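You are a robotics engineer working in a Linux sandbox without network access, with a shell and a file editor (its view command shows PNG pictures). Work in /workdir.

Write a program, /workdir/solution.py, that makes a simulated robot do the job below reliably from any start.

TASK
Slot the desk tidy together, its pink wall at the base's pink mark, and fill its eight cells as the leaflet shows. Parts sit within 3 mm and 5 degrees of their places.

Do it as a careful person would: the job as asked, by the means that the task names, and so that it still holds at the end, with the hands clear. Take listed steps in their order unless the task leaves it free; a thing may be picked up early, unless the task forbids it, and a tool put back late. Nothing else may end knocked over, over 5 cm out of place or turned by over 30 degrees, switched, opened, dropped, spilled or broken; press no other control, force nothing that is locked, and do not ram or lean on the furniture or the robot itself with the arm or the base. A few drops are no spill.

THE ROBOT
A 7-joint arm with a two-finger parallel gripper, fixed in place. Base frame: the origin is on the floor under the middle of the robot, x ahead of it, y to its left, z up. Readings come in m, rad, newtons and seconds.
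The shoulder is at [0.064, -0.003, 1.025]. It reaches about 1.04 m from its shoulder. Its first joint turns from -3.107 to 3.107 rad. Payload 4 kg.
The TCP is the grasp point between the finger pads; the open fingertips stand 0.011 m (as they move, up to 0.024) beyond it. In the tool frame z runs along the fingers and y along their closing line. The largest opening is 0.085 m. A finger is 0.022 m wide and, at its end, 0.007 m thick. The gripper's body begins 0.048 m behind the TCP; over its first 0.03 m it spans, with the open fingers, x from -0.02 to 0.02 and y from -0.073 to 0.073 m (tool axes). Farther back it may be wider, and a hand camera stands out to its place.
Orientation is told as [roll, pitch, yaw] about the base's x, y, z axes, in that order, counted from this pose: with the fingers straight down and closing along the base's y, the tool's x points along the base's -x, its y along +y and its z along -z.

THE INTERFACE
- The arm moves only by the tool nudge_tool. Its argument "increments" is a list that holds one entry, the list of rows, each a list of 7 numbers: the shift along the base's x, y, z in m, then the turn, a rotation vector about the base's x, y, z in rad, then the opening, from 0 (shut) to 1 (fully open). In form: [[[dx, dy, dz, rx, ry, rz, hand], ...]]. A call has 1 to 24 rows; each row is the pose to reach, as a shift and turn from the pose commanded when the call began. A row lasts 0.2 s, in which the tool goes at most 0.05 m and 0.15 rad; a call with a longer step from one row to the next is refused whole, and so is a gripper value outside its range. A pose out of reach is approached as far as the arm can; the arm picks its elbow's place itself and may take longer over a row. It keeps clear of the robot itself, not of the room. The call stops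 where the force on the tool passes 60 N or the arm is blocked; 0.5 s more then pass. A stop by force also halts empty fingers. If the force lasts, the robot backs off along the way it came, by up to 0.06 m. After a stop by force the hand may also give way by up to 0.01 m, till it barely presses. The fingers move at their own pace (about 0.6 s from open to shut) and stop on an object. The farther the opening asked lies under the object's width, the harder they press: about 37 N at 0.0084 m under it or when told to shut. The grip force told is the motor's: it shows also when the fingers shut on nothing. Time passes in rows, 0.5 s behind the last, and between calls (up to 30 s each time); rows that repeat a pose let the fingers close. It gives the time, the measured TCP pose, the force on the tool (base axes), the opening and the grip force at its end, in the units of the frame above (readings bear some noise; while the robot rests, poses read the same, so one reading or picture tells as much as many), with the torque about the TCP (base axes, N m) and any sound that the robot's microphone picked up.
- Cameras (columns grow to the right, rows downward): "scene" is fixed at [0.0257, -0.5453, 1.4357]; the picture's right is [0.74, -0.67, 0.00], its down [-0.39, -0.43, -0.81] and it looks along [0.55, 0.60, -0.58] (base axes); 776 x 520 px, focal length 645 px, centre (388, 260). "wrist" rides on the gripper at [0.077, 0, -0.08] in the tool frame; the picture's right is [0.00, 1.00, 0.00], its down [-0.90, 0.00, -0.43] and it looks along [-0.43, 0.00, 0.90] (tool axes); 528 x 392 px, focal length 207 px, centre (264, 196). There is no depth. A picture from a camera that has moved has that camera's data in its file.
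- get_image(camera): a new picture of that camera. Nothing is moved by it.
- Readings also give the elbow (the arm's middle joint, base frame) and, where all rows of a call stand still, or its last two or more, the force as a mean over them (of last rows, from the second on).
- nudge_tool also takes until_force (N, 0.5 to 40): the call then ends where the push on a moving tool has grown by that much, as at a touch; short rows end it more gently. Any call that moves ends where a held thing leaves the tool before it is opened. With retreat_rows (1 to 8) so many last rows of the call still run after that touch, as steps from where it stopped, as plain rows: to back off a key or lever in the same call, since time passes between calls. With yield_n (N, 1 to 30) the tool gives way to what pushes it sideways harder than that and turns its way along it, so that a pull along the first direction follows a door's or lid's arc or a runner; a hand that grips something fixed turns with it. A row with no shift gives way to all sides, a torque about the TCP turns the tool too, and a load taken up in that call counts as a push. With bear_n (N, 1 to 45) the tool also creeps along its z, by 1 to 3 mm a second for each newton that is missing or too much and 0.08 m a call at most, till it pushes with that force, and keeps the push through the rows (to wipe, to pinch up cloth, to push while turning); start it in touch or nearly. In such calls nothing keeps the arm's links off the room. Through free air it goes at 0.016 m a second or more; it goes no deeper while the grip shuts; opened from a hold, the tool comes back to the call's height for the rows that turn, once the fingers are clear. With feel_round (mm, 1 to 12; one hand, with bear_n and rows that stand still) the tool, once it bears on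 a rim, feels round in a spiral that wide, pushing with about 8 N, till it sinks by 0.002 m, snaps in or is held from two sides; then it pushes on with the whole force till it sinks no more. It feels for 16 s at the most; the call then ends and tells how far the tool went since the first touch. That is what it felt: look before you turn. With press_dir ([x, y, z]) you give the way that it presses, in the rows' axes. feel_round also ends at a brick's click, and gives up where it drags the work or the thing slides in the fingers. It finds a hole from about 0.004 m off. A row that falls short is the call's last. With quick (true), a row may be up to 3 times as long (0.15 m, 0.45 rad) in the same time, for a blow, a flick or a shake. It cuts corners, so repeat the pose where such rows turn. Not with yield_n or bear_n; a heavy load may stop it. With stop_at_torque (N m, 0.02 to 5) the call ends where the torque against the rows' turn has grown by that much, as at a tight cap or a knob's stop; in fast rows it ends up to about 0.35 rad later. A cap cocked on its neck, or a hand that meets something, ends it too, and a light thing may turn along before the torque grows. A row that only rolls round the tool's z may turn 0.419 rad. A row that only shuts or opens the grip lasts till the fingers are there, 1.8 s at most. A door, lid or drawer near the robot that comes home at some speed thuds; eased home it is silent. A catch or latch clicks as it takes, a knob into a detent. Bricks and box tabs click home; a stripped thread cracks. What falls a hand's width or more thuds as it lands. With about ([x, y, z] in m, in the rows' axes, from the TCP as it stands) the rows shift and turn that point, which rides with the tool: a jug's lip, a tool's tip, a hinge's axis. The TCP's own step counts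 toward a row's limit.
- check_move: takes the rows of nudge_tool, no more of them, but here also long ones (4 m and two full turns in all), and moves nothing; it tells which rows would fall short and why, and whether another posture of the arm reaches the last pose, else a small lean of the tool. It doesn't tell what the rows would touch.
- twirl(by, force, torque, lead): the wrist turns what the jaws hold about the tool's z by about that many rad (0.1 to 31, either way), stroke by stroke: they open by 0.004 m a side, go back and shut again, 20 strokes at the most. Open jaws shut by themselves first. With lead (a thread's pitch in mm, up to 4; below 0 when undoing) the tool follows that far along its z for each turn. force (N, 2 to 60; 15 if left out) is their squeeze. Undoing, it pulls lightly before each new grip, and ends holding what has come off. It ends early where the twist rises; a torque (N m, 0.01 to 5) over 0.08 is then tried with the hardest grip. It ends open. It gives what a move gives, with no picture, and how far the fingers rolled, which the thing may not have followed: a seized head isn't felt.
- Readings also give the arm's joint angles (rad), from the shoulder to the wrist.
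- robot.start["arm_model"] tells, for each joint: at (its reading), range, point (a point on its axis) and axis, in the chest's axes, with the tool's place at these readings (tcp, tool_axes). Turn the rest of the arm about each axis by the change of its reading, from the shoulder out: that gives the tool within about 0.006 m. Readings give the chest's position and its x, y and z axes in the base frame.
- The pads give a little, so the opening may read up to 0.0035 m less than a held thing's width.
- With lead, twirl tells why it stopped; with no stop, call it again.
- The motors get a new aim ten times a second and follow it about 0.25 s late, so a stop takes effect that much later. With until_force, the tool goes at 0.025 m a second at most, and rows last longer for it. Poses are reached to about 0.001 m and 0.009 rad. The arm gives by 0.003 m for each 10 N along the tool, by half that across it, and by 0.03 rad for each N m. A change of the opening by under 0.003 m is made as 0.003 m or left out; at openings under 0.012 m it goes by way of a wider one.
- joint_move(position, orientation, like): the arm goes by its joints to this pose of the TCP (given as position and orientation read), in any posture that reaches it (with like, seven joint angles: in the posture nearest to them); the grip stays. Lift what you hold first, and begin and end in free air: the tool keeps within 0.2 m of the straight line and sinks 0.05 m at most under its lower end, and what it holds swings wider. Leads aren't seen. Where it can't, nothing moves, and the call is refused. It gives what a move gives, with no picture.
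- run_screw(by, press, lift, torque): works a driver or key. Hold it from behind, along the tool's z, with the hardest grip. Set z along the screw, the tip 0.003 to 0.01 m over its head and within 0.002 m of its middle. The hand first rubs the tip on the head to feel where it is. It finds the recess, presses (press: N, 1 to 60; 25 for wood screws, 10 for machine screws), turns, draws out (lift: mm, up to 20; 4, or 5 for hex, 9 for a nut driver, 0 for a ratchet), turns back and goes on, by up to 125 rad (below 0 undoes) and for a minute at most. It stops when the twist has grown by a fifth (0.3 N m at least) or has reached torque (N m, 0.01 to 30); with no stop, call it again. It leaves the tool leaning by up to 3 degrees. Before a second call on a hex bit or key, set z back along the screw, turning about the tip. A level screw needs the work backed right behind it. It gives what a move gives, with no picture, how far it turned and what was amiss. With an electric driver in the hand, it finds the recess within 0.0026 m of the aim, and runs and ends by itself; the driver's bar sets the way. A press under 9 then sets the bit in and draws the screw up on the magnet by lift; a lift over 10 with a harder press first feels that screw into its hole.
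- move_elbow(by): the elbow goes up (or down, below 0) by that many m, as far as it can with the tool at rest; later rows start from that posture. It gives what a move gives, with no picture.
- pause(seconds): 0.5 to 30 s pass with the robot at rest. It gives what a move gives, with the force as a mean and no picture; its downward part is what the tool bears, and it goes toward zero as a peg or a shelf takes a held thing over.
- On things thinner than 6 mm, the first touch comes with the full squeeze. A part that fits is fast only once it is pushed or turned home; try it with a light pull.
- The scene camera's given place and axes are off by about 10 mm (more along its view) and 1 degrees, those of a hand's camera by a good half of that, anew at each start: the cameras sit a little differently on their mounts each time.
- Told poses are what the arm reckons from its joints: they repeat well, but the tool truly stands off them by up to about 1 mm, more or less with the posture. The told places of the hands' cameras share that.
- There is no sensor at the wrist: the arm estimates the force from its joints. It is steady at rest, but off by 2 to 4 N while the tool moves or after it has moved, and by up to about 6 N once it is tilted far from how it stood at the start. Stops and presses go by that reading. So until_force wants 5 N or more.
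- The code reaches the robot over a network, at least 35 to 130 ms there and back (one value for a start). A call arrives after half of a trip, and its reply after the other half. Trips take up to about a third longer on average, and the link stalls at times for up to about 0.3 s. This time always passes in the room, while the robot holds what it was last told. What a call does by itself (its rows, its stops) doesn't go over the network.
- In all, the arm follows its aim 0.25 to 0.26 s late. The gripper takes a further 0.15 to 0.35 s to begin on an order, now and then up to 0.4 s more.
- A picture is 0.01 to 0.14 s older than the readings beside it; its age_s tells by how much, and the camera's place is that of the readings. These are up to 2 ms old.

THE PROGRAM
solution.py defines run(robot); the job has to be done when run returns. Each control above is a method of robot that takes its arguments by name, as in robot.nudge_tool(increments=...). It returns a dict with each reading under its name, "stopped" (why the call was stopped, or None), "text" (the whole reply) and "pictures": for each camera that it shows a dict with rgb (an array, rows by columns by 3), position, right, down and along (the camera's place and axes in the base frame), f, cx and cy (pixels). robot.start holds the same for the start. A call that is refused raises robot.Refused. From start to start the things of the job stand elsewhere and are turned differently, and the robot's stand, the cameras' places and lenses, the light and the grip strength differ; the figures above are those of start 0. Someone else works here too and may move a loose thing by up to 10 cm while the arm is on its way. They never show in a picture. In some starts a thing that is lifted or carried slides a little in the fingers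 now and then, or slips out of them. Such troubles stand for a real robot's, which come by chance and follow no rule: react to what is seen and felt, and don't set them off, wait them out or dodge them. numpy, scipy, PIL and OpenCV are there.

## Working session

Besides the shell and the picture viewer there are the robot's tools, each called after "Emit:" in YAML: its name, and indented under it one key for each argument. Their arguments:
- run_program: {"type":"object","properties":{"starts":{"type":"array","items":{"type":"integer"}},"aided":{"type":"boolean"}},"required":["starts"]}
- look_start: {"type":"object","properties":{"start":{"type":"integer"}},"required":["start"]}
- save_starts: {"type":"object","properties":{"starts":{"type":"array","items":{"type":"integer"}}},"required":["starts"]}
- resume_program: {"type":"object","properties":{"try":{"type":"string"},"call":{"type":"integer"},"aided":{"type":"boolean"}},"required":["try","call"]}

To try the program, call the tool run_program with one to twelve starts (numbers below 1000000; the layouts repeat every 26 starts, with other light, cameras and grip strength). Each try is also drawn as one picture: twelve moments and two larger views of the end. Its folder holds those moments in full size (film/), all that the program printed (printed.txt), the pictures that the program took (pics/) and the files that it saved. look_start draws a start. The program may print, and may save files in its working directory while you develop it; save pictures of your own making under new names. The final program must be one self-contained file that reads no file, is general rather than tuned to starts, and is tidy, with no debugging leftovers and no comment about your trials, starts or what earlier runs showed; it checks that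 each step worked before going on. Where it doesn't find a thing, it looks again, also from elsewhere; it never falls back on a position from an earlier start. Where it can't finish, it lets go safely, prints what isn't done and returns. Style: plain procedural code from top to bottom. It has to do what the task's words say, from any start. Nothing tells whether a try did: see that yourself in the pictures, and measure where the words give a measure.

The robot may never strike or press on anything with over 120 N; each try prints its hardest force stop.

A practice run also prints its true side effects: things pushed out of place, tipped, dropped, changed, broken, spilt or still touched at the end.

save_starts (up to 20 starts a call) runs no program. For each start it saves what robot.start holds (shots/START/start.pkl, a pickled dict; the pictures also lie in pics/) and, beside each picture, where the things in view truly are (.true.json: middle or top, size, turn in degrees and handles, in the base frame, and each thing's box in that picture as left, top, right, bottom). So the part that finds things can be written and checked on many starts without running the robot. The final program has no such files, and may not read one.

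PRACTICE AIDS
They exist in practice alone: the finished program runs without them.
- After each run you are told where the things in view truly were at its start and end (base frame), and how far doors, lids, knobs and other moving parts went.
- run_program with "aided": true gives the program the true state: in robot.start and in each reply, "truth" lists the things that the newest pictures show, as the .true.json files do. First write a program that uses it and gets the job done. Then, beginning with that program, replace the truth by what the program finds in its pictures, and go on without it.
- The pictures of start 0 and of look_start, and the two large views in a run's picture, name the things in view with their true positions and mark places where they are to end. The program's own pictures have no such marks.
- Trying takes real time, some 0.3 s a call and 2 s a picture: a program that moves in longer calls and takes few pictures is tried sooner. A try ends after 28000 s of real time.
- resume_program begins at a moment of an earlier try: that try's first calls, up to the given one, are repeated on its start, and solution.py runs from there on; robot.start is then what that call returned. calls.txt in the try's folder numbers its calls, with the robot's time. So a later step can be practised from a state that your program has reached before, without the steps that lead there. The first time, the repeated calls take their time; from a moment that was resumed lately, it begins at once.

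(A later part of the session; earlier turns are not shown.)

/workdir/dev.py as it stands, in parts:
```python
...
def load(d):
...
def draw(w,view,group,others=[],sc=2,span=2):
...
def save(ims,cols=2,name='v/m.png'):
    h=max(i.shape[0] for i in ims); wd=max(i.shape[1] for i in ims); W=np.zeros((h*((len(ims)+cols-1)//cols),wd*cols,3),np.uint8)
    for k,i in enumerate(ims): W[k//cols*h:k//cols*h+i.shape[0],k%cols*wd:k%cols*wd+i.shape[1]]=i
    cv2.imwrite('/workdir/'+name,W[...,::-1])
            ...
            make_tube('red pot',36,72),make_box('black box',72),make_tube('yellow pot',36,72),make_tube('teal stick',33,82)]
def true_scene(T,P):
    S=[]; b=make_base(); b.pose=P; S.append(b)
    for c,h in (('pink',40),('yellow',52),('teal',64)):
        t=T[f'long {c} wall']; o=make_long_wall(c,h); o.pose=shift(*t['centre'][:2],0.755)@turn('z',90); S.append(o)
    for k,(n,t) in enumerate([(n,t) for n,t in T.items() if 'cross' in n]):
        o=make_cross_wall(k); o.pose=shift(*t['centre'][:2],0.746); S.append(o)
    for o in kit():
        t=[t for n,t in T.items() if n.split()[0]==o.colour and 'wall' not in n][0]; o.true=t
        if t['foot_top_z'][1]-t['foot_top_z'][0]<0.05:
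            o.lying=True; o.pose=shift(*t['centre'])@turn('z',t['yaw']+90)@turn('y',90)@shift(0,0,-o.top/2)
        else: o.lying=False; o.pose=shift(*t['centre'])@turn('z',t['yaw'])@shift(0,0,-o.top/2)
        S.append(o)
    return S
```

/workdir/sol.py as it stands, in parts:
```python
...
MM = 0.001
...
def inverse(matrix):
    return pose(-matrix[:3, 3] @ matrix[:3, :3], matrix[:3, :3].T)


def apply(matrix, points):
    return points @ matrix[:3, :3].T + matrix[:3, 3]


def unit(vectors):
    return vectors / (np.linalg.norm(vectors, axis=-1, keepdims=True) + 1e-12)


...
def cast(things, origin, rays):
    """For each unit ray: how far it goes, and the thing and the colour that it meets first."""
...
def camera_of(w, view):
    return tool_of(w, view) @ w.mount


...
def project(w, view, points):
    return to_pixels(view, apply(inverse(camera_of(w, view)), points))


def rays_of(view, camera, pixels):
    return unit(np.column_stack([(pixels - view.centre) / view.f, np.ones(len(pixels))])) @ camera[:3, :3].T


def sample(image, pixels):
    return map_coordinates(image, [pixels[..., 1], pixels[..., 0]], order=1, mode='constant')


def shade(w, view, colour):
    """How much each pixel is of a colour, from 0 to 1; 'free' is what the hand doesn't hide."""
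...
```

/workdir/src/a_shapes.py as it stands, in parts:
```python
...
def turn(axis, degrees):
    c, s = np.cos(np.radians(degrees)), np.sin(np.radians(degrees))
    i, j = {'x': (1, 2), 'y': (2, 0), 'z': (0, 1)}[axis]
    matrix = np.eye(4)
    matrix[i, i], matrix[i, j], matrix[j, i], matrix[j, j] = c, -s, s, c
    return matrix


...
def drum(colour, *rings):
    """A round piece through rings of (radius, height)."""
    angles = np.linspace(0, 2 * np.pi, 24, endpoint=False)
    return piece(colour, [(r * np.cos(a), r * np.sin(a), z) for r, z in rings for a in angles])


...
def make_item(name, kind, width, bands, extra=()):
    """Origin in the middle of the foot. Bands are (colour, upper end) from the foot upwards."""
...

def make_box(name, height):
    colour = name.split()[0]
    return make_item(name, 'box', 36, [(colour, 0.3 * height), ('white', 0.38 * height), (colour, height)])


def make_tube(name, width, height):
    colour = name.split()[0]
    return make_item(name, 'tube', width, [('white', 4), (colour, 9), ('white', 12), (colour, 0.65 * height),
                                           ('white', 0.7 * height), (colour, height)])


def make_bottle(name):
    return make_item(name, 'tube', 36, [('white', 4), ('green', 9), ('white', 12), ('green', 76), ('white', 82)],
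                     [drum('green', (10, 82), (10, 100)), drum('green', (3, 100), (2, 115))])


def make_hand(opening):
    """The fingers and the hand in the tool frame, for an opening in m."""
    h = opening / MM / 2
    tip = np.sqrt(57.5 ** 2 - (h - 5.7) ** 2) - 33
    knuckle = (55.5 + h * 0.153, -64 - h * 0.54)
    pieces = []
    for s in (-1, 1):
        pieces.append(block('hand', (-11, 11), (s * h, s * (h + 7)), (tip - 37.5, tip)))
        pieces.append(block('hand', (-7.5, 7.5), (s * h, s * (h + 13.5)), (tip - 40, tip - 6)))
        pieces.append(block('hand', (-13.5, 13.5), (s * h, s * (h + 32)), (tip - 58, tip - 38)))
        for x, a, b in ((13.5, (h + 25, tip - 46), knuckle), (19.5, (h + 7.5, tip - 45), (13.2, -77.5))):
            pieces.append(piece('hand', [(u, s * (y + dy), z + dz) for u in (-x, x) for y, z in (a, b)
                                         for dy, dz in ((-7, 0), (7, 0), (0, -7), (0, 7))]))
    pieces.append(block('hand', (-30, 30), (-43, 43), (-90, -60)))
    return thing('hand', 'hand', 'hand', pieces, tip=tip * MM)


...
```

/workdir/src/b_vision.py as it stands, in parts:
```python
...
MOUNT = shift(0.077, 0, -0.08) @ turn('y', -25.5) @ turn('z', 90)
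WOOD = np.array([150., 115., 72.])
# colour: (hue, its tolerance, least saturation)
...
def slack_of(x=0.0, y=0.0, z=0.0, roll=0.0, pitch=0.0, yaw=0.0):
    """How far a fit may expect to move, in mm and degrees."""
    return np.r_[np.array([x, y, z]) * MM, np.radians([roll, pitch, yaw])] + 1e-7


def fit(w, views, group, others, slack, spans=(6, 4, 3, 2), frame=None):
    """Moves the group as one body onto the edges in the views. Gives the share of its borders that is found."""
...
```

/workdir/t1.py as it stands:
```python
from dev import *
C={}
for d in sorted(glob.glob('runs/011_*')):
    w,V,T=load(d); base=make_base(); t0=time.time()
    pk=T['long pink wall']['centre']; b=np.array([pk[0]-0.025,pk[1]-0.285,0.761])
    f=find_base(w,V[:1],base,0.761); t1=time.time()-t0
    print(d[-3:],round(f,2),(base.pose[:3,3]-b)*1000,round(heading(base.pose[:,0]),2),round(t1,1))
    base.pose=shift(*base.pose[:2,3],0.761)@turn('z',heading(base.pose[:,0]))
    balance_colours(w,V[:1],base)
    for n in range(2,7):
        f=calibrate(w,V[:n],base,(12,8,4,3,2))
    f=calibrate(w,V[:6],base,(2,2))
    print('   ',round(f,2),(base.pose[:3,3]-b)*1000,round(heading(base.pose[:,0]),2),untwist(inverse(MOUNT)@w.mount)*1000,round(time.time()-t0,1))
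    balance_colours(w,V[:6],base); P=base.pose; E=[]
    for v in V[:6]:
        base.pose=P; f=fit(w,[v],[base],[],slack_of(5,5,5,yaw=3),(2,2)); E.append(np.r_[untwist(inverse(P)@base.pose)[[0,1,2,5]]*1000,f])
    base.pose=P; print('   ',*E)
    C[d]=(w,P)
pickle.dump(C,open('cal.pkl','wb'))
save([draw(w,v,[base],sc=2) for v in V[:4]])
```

View /workdir/v/m.png

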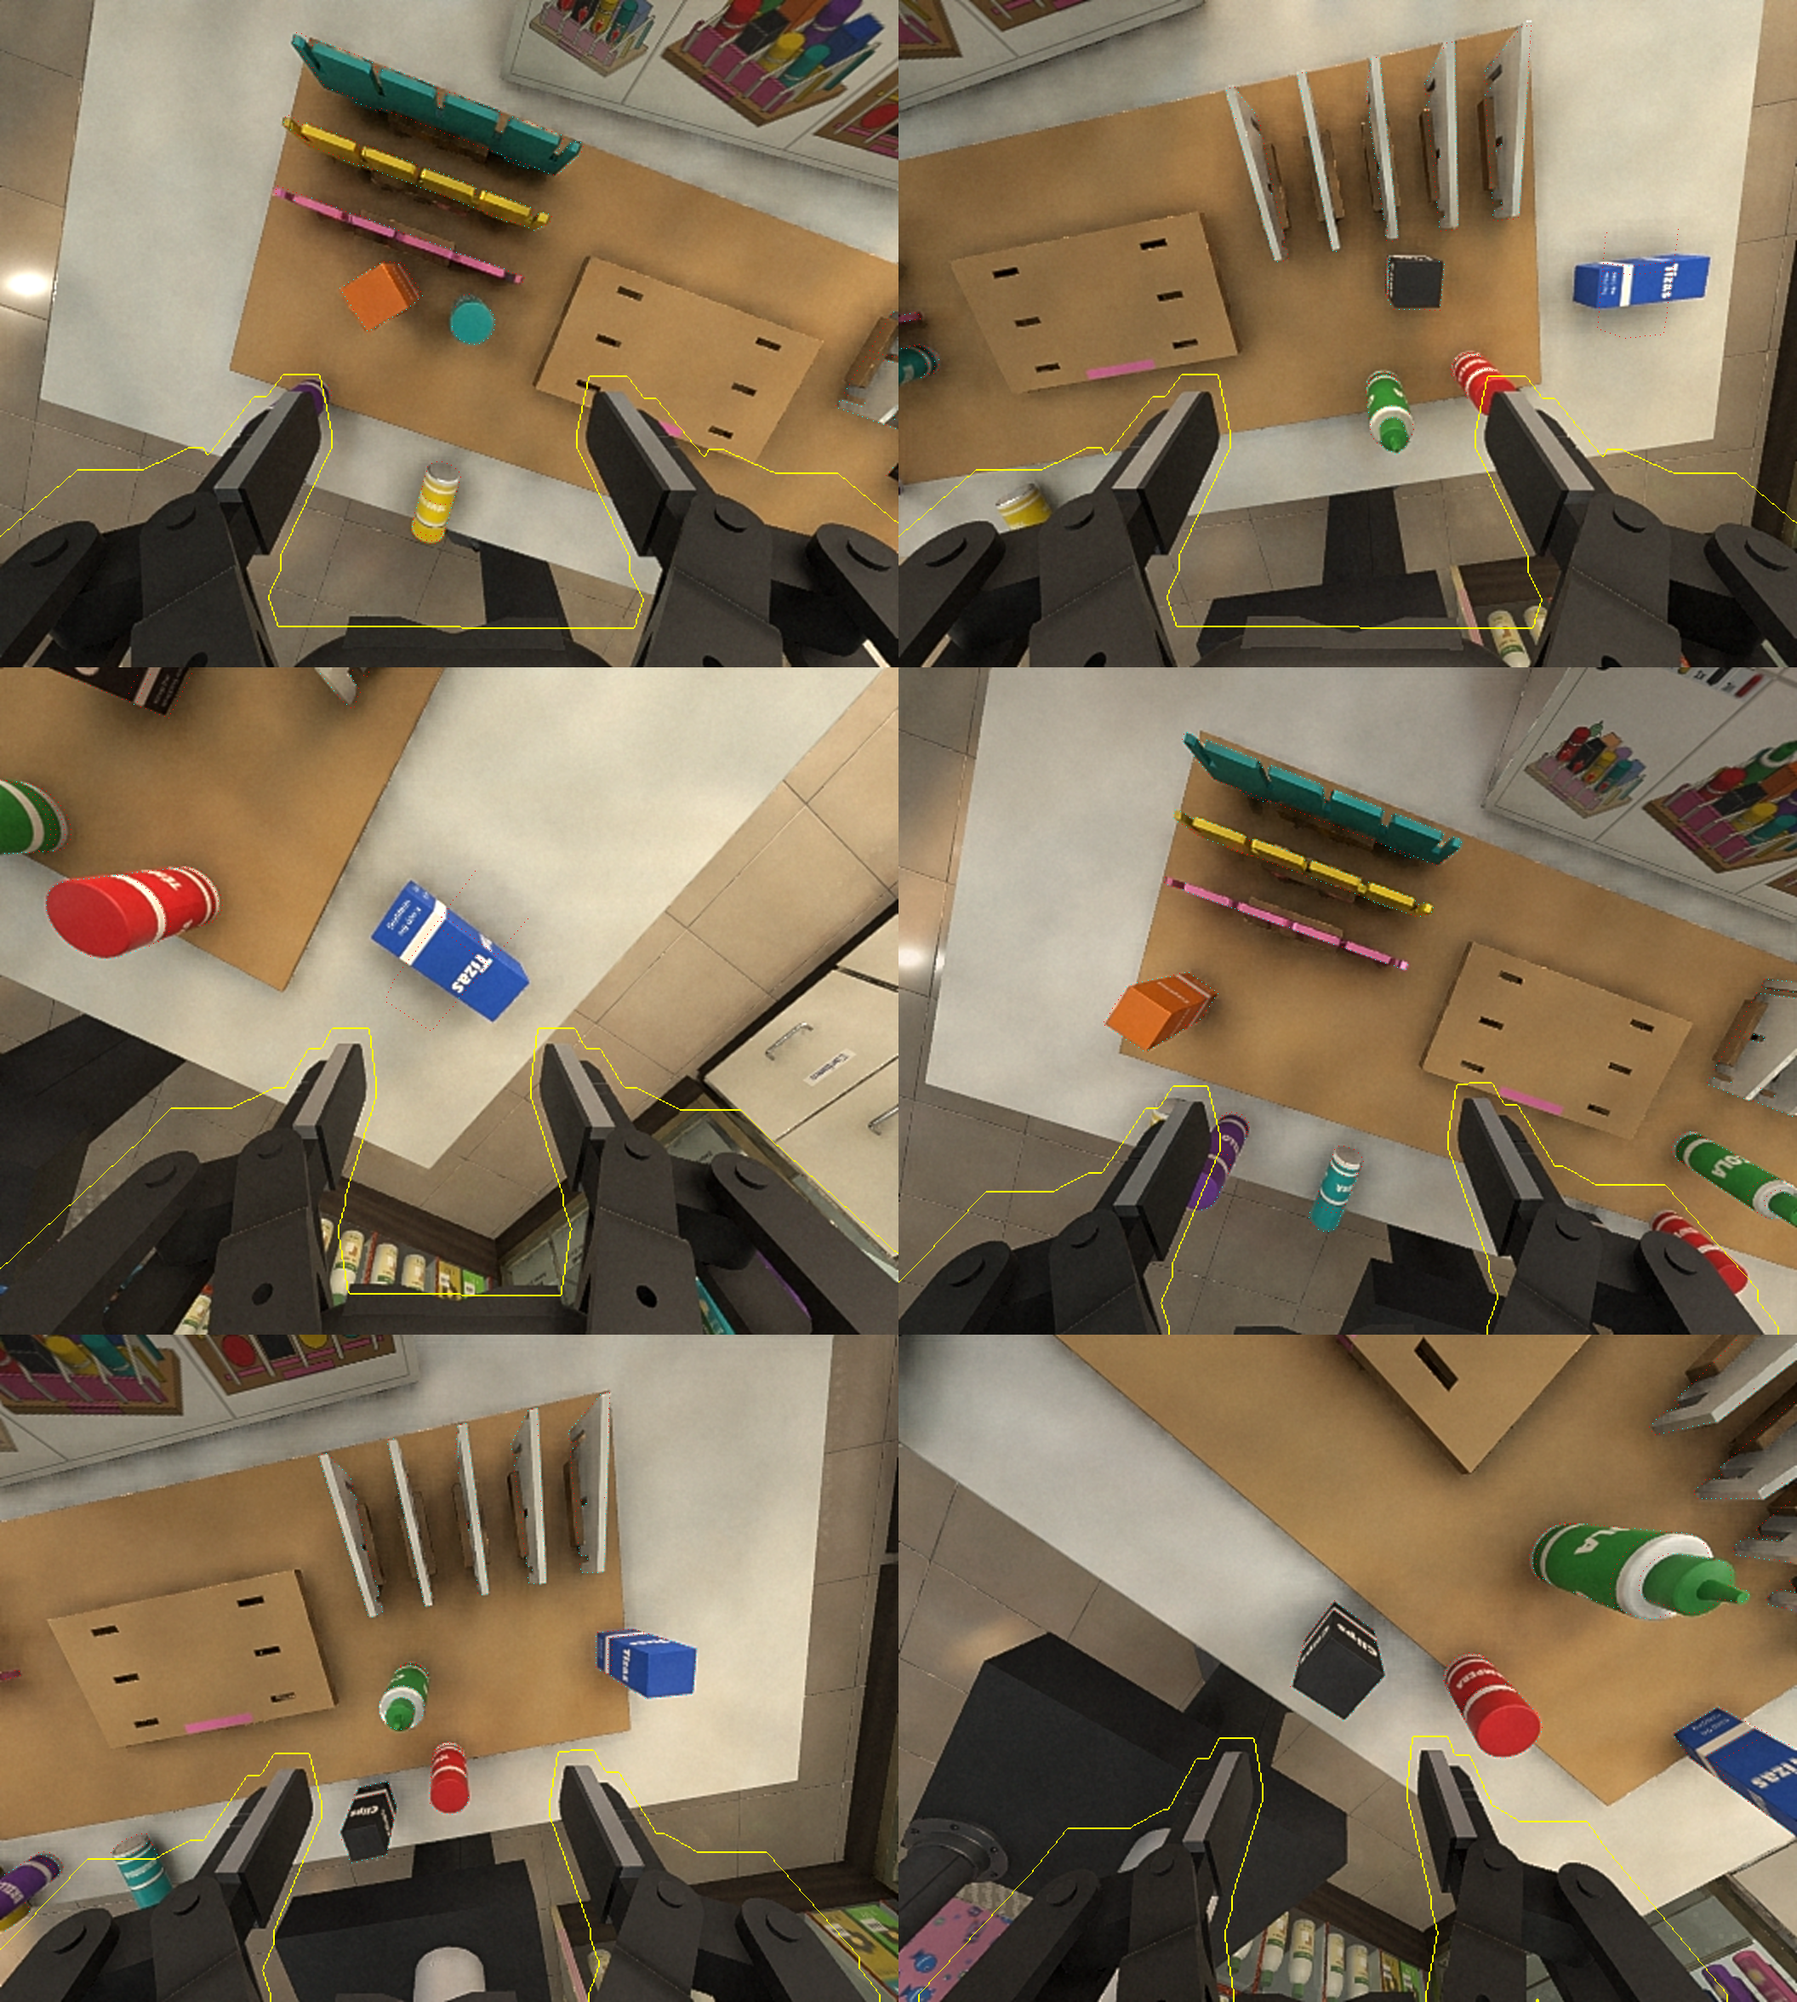

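```bash
cd /workdir && cat > t2.py <<'E'
from dev import *
C=pickle.load(open('cal.pkl','rb')); prof={}; cols={}
for d in sorted(glob.glob('runs/011_*')):
    _,V,T=load(d); w,P=C[d]; S=true_scene(T,P)
    for o in S[9:]:
        if o.lying or o.true['tilt']>3: continue
        oth=[s for s in S if s is not o]
        for v in V:
            cam=camera_of(w,v); c=apply(inverse(o.pose),cam[:3,3]); a=np.arctan2(c[1],c[0])
            if o.kind=='box': a=np.round(a/(np.pi/2))*np.pi/2
            z=np.arange(-3,o.top*1000+5,1.)*MM
            X=apply(o.pose,np.c_[np.full(len(z),o.width/2*np.cos(a)),np.full(len(z),o.width/2*np.sin(a)),z]); px=project(w,v,X)
            res=np.linalg.norm(px[-1]-px[0])/len(z)
            if res<0.55 or sample(shade(w,v,'free'),px).min()<0.99: continue
            if (cast(oth,cam[:3,3],unit(X-cam[:3,3]))[0]<np.linalg.norm(X-cam[:3,3],axis=1)-0.02).any(): continue
            rgb=np.stack([sample(shade(w,v,'rgb')[...,k],px) for k in range(3)],-1)
            prof.setdefault(o.name,[]).append((res,rgb))
    for v in V:
        cam=camera_of(w,v); px=np.stack(np.meshgrid(np.arange(0,528,3),np.arange(0,392,3)),-1).reshape(-1,2).astype(float)
        S2=[s for s in S if not(s.kind in('box','tube') and (s.lying or s.true['tilt']>3))]
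        _,nm,cl=cast(S2,cam[:3,3],rays_of(v,cam,px)); lab=np.array([a+'/'+b for a,b in zip(nm,cl)]).reshape(131,176)
        fr=shade(w,v,'free')[::3,::3]; hsv=shade(w,v,'hsv')[::3,::3]
        for l in np.unique(lab):
            if l=='/': continue
            m=(cv2.erode((lab==l).astype(np.uint8),np.ones((2,2)))>0)&(fr>0.99)
            cols.setdefault(l if 'cross' not in l else 'cross',{}).setdefault(d[-3:],[]).append(hsv[m])
ims=[]
for n,p in prof.items():
    p.sort(key=lambda t:-t[0]); im=np.stack([q[1] for q in p[:10]]); im=np.pad(im,((0,12-len(im)),(0,125-im.shape[1]),(0,0)))
    im=cv2.resize(np.clip(im,0,255).astype(np.uint8),None,fx=12,fy=10,interpolation=cv2.INTER_NEAREST)
    for z in range(0,120,10): cv2.line(im,((z+3)*12+6,90),((z+3)*12+6,120),(0,255,255),1); cv2.putText(im,str(z),((z+3)*12+8,115),0,0.4,(255,255,255))
    ims.append(im)
    m=np.median([q[1].min(1)/q[1].max(1) if 'black' not in n else q[1].min(1)/255 for q in p[:10]],0); th=(m.max()+np.percentile(m,20))/2
    print(n,[round(k-3+(th-m[k])/(m[k+1]-m[k]),1) for k in range(len(m)-1) if (m[k]-th)*(m[k+1]-th)<0])
save(ims,1)
for l,dd in cols.items():
    if 'white' in l: continue
    A=np.vstack(sum(dd.values(),[])); h=A[:,0].copy()
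    if 'red' in l: h=(h+180)%360-180
    print(l,len(A),'h',np.percentile(h,[10,25,50,75,90]).round(0),'s',np.percentile(A[:,1],[10,25,50,75,90]),'v',np.percentile(A[:,2],[5,25,50,75,95]))
E
python3 t2.py
```

```text
green bottle [np.float32(1.4), np.float32(5.5), np.float32(14.1), np.float32(20.9), np.float32(43.8), np.float32(49.9), np.float32(51.8), np.float32(53.3), np.float32(79.6), np.float32(91.8)]
orange box [np.float32(-1.0), np.float32(21.4), np.float32(30.4), np.float32(63.4), np.float32(67.0)]
purple tube [np.float32(2.0), np.float32(6.9), np.float32(13.1), np.float32(20.7), np.float32(42.6), np.float32(51.1), np.float32(74.4), np.float32(81.3)]
red pot [np.float32(-0.7), np.float32(6.0), np.float32(10.7), np.float32(14.7), np.float32(28.4), np.float32(32.9), np.float32(49.1), np.float32(54.8)]
black box [np.float32(15.8), np.float32(21.9), np.float32(43.9), np.float32(52.6)]
teal stick [np.float32(2.6), np.float32(16.0), np.float32(25.1), np.float32(33.3), np.float32(44.3), np.float32(52.6)]
blue box [np.float32(3.3), np.float32(19.1), np.float32(29.8), np.float32(55.8), np.float32(64.2)]
yellow pot [np.float32(6.0), np.float32(10.5), np.float32(14.7), np.float32(28.6), np.float32(33.2), np.float32(48.8), np.float32(54.7)]
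base/hole 2318 h [29. 31. 32. 33. 34.] s [0.55 0.6  0.66 0.73 0.8 ] v [0.11 0.16 0.2  0.26 0.41]
base/pink 820 h [  7. 336. 340. 348. 354.] s [0.39 0.41 0.44 0.5  0.52] v [0.56 0.66 0.71 0.77 0.82]
base/wood 216377 h [32. 33. 33. 34. 34.] s [0.5  0.51 0.52 0.53 0.54] v [0.51 0.56 0.59 0.62 0.66]
black box/black 7190 h [25. 30. 33. 37. 42.] s [0.1  0.13 0.19 0.25 0.32] v [0.1  0.14 0.17 0.22 0.6 ]
cross 41549 h [32. 34. 37. 40. 44.] s [0.14 0.18 0.23 0.27 0.35] v [0.3  0.4  0.49 0.59 0.74]
green bottle/green 8157 h [ 76. 104. 112. 115. 117.] s [0.29 0.53 0.6  0.63 0.65] v [0.26 0.31 0.37 0.45 0.59]
orange box/orange 13093 h [22. 23. 24. 24. 25.] s [0.72 0.78 0.84 0.92 0.95] v [0.36 0.47 0.6  0.72 0.82]
pink wall/pink 8063 h [ 31. 340. 347. 350. 353.] s [0.48 0.51 0.56 0.59 0.61] v [0.26 0.35 0.42 0.56 0.8 ]
purple tube/purple 9285 h [276. 279. 286. 294. 318.] s [0.18 0.37 0.5  0.55 0.57] v [0.23 0.3  0.36 0.47 0.57]
red pot/red 9787 h [1. 1. 2. 4. 9.] s [0.59 0.72 0.78 0.81 0.84] v [0.37 0.49 0.59 0.65 0.74]
teal stick/teal 6814 h [127. 164. 171. 174. 175.] s [0.21 0.5  0.63 0.7  0.75] v [0.23 0.3  0.38 0.49 0.56]
yellow wall/yellow 5929 h [35. 37. 41. 44. 47.] s [0.74 0.77 0.83 0.89 0.93] v [0.27 0.35 0.41 0.52 0.8 ]
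teal wall/teal 10518 h [147. 157. 162. 167. 172.] s [0.46 0.54 0.6  0.65 0.71] v [0.15 0.2  0.23 0.27 0.51]
blue box/blue 6092 h [221. 222. 223. 225. 229.] s [0.14 0.51 0.65 0.68 0.71] v [0.31 0.42 0.51 0.56 0.68]
yellow pot/yellow 6175 h [41. 44. 46. 48. 49.] s [0.63 0.75 0.85 0.94 0.98] v [0.38 0.46 0.56 0.72 0.81]
```

View /workdir/v/m.png

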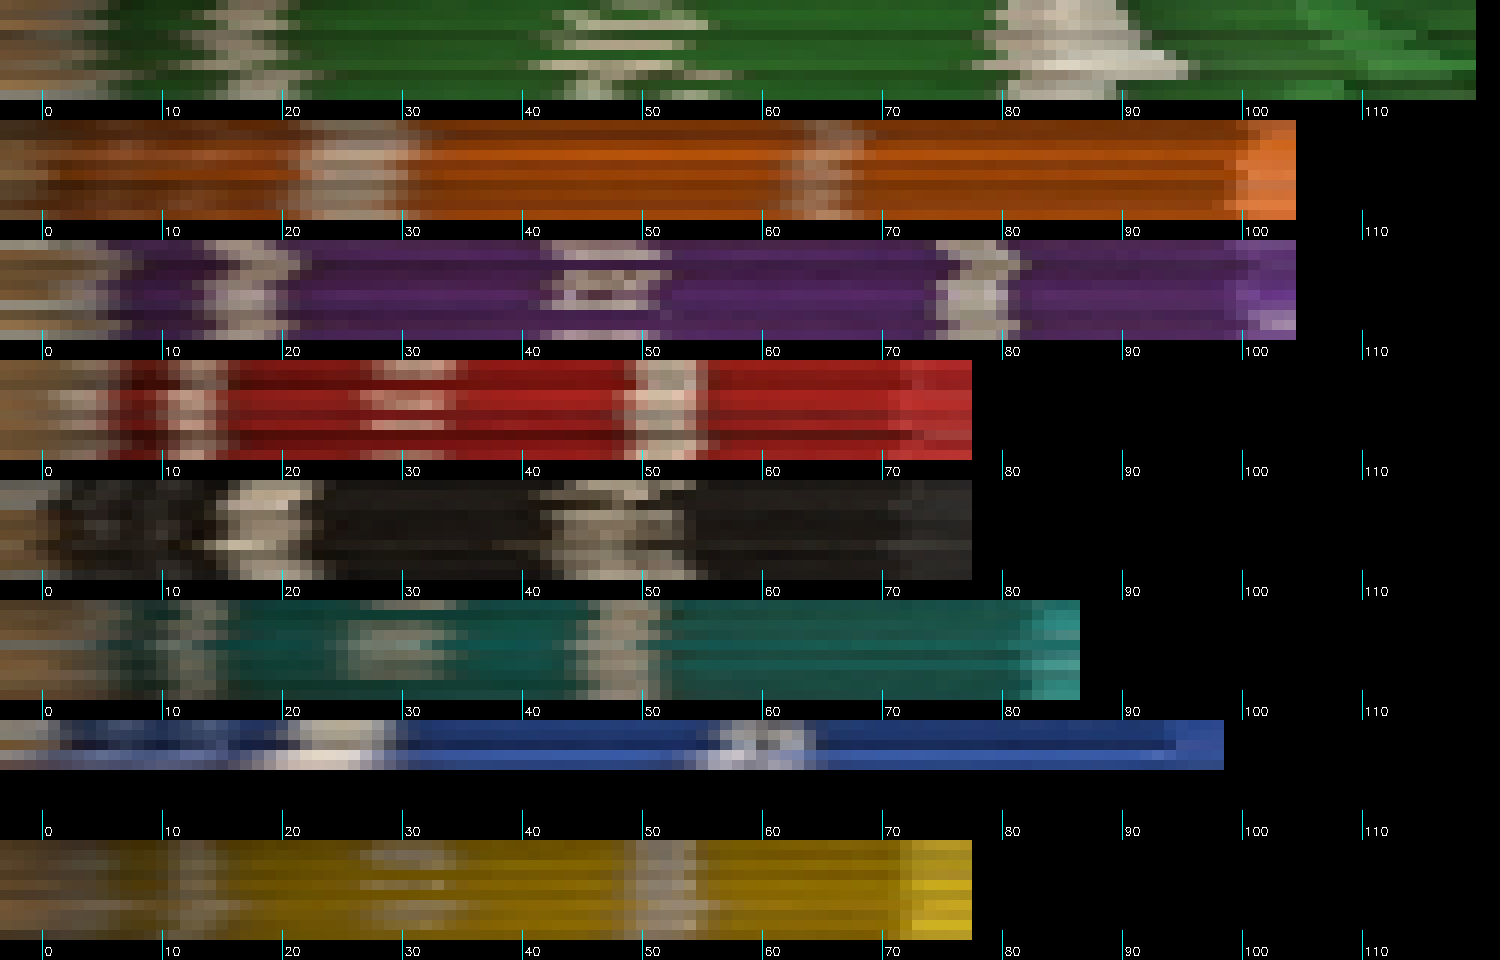

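```bash
cd /workdir && python3 - <<'E'
s=open('src/a_shapes.py').read()
a=s.index('def make_box'); b=s.index('def make_hand')
s=s[:a]+'''def make_box(name, height):
    colour = name.split()[0]
    return make_item(name, 'box', 36, [(colour, 0.22 * height), ('white', 0.3 * height), (colour, height)])


def make_tube(name, width, *ends, extra=()):
    """A round item whose bands are by turns white and coloured."""
    return make_item(name, 'tube', width, zip(itertools.cycle(('white', name.split()[0])), ends), extra)


def make_items():
    """The items in the order of filling."""
    spout = [drum('green', (11, 86), (11, 103)), drum('green', (3.5, 103), (2, 115))]
    return [make_tube('green bottle', 36, 5.5, 15, 20, 80, 86, extra=spout),
            make_box('orange box', 100),
            make_tube('purple tube', 36, 5.5, 15, 20, 75.5, 81, 100),
            make_box('blue box', 94),
            make_tube('red pot', 36, 5.5, 10.5, 14.5, 49.3, 54.7, 72),
            make_box('black box', 72),
            make_tube('yellow pot', 36, 5.5, 10.5, 14.5, 49.3, 54.7, 72),
            make_tube('teal stick', 33, 5.5, 10.5, 14.5, 45.5, 51, 82)]


'''+s[b:]
open('src/a_shapes.py','w').write(s)
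s=open('src/b_vision.py').read()
s=s.replace('np.array([150., 115., 72.])','np.array([150., 119., 80.])')
open('src/b_vision.py','w').write(s)
s=open('dev.py').read()
a=s.index('def kit'); b=s.index('def true_scene')
s=s[:a]+'kit=make_items\n'+s[b:]
s=s.replace("turn('z',t['yaw']+90)@turn('y',90)","turn('z',(t['yaw']+180 if o.kind=='box' else 180+(t['yaw']%180-90)))@turn('y',90)")
s+='''
def crop(w,v,o,oth,sc=5,half=45):
    c=project(w,v,apply(o.pose,o.middle)).astype(int); im=draw(w,v,[o],oth,sc=sc); im=np.pad(im,((half*sc,)*2,(half*sc,)*2,(0,0)))
    c=np.clip(c,0,[527,391]); return im[c[1]*sc:(c[1]+2*half)*sc,c[0]*sc:(c[0]+2*half)*sc]
'''
open('dev.py','w').write(s)
E
python3 t1.py >/dev/null; python3 t2.py | tail -15
cat > t3.py <<'E'
from dev import *
C=pickle.load(open('cal.pkl','rb')); best={}
for d in sorted(glob.glob('runs/011_*')):
    _,V,T=load(d); w,P=C[d]; S=true_scene(T,P)
    for o in S[9:]:
        for v in V:
            px=project(w,v,apply(o.pose,o.corners))
            if sample(shade(w,v,'free'),px).min()<0.99: continue
            best.setdefault((o.name,o.lying),[]).append((cv2.contourArea(cv2.convexHull(px.astype('f'))),w,v,o,[s for s in S if s is not o]))
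ims=[]
for k,b in best.items():
    b.sort(key=lambda t:-t[0])
    for _,w,v,o,oth in b[:2 if 'green' in k[0] else 1]:
        P=o.pose; f=fit(w,[v],[o],oth,slack_of(5,5,1,1,1,10)); print(k,round(f,2),(apply(o.pose,o.middle)-apply(P,o.middle))*1000); ims.append(cv2.resize(crop(w,v,o,oth,4,70),(480,480),interpolation=cv2.INTER_AREA))
save(ims,4)
E
python3 t3.py
```

```text
base/hole 2320 h [30. 31. 33. 34. 34.] s [0.5  0.55 0.62 0.7  0.78] v [0.11 0.16 0.2  0.26 0.41]
base/pink 820 h [326. 330. 335. 344. 352.] s [0.35 0.38 0.42 0.48 0.5 ] v [0.56 0.66 0.71 0.77 0.82]
base/wood 216322 h [32. 33. 33. 34. 35.] s [0.44 0.46 0.47 0.48 0.49] v [0.51 0.56 0.59 0.62 0.66]
black box/black 7231 h [ 18.  25.  33.  48. 284.] s [0.02 0.04 0.11 0.18 0.25] v [0.1  0.13 0.17 0.2  0.54]
cross 41518 h [30. 33. 36. 42. 54.] s [0.05 0.09 0.14 0.18 0.28] v [0.3  0.4  0.49 0.59 0.75]
green bottle/green 8524 h [ 89. 110. 117. 119. 122.] s [0.26 0.49 0.58 0.61 0.63] v [0.27 0.33 0.39 0.47 0.61]
orange box/orange 13216 h [23. 23. 24. 25. 26.] s [0.71 0.76 0.84 0.92 0.94] v [0.37 0.47 0.59 0.72 0.82]
pink wall/pink 8065 h [327. 333. 341. 345. 349.] s [0.46 0.49 0.54 0.57 0.59] v [0.26 0.35 0.42 0.56 0.8 ]
purple tube/purple 8836 h [270. 272. 278. 282. 291.] s [0.29 0.49 0.55 0.59 0.61] v [0.25 0.32 0.38 0.5  0.6 ]
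red pot/red 9160 h [-1. -0.  1.  3.  6.] s [0.58 0.7  0.76 0.79 0.82] v [0.37 0.5  0.59 0.65 0.74]
teal stick/teal 6594 h [165. 173. 178. 181. 181.] s [0.32 0.55 0.66 0.72 0.76] v [0.24 0.31 0.39 0.51 0.59]
yellow wall/yellow 5925 h [36. 39. 42. 46. 49.] s [0.71 0.75 0.81 0.88 0.93] v [0.27 0.35 0.41 0.52 0.8 ]
teal wall/teal 10521 h [156. 164. 169. 173. 179.] s [0.47 0.56 0.61 0.67 0.72] v [0.16 0.21 0.24 0.28 0.53]
blue box/blue 6068 h [223. 223. 224. 225. 228.] s [0.33 0.63 0.69 0.71 0.74] v [0.35 0.46 0.56 0.61 0.73]
yellow pot/yellow 5780 h [43. 46. 48. 50. 51.] s [0.63 0.74 0.84 0.94 0.98] v [0.38 0.46 0.57 0.73 0.81]
('green bottle', False) 0.73 [ 0.43  0.33 -0.69]
('green bottle', False) 0.7 [-0.3   1.52 -0.32]
('orange box', False) 0.86 [ 0.59 -0.19 -0.55]
('purple tube', False) 0.74 [-0.05 -0.19 -0.56]
('blue box', True) 0.85 [-0.02  0.6  -0.68]
('red pot', False) 0.71 [-0.82 -0.58 -0.35]
('black box', False) 0.45 [1.71 0.04 0.23]
('yellow pot', True) 0.57 [ 0.32  0.66 -0.21]
('teal stick', False) 0.63 [-0.13  0.98 -0.86]
('blue box', False) 0.86 [-0.6  -0.12 -1.57]
('yellow pot', False) 0.66 [-0.65  0.8  -1.02]
('teal stick', True) 0.73 [ 1.27 -0.7  -0.26]
('green bottle', True) 0.68 [0.58 0.03 0.01]
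('green bottle', True) 0.49 [-1.   -1.48  0.11]
('red pot', True) 0.77 [ 0.34 -0.46 -0.88]
('orange box', True) 0.26 [ 4.35  1.43 -0.09]
('purple tube', True) 0.78 [ 0.96 -0.62 -0.96]
```

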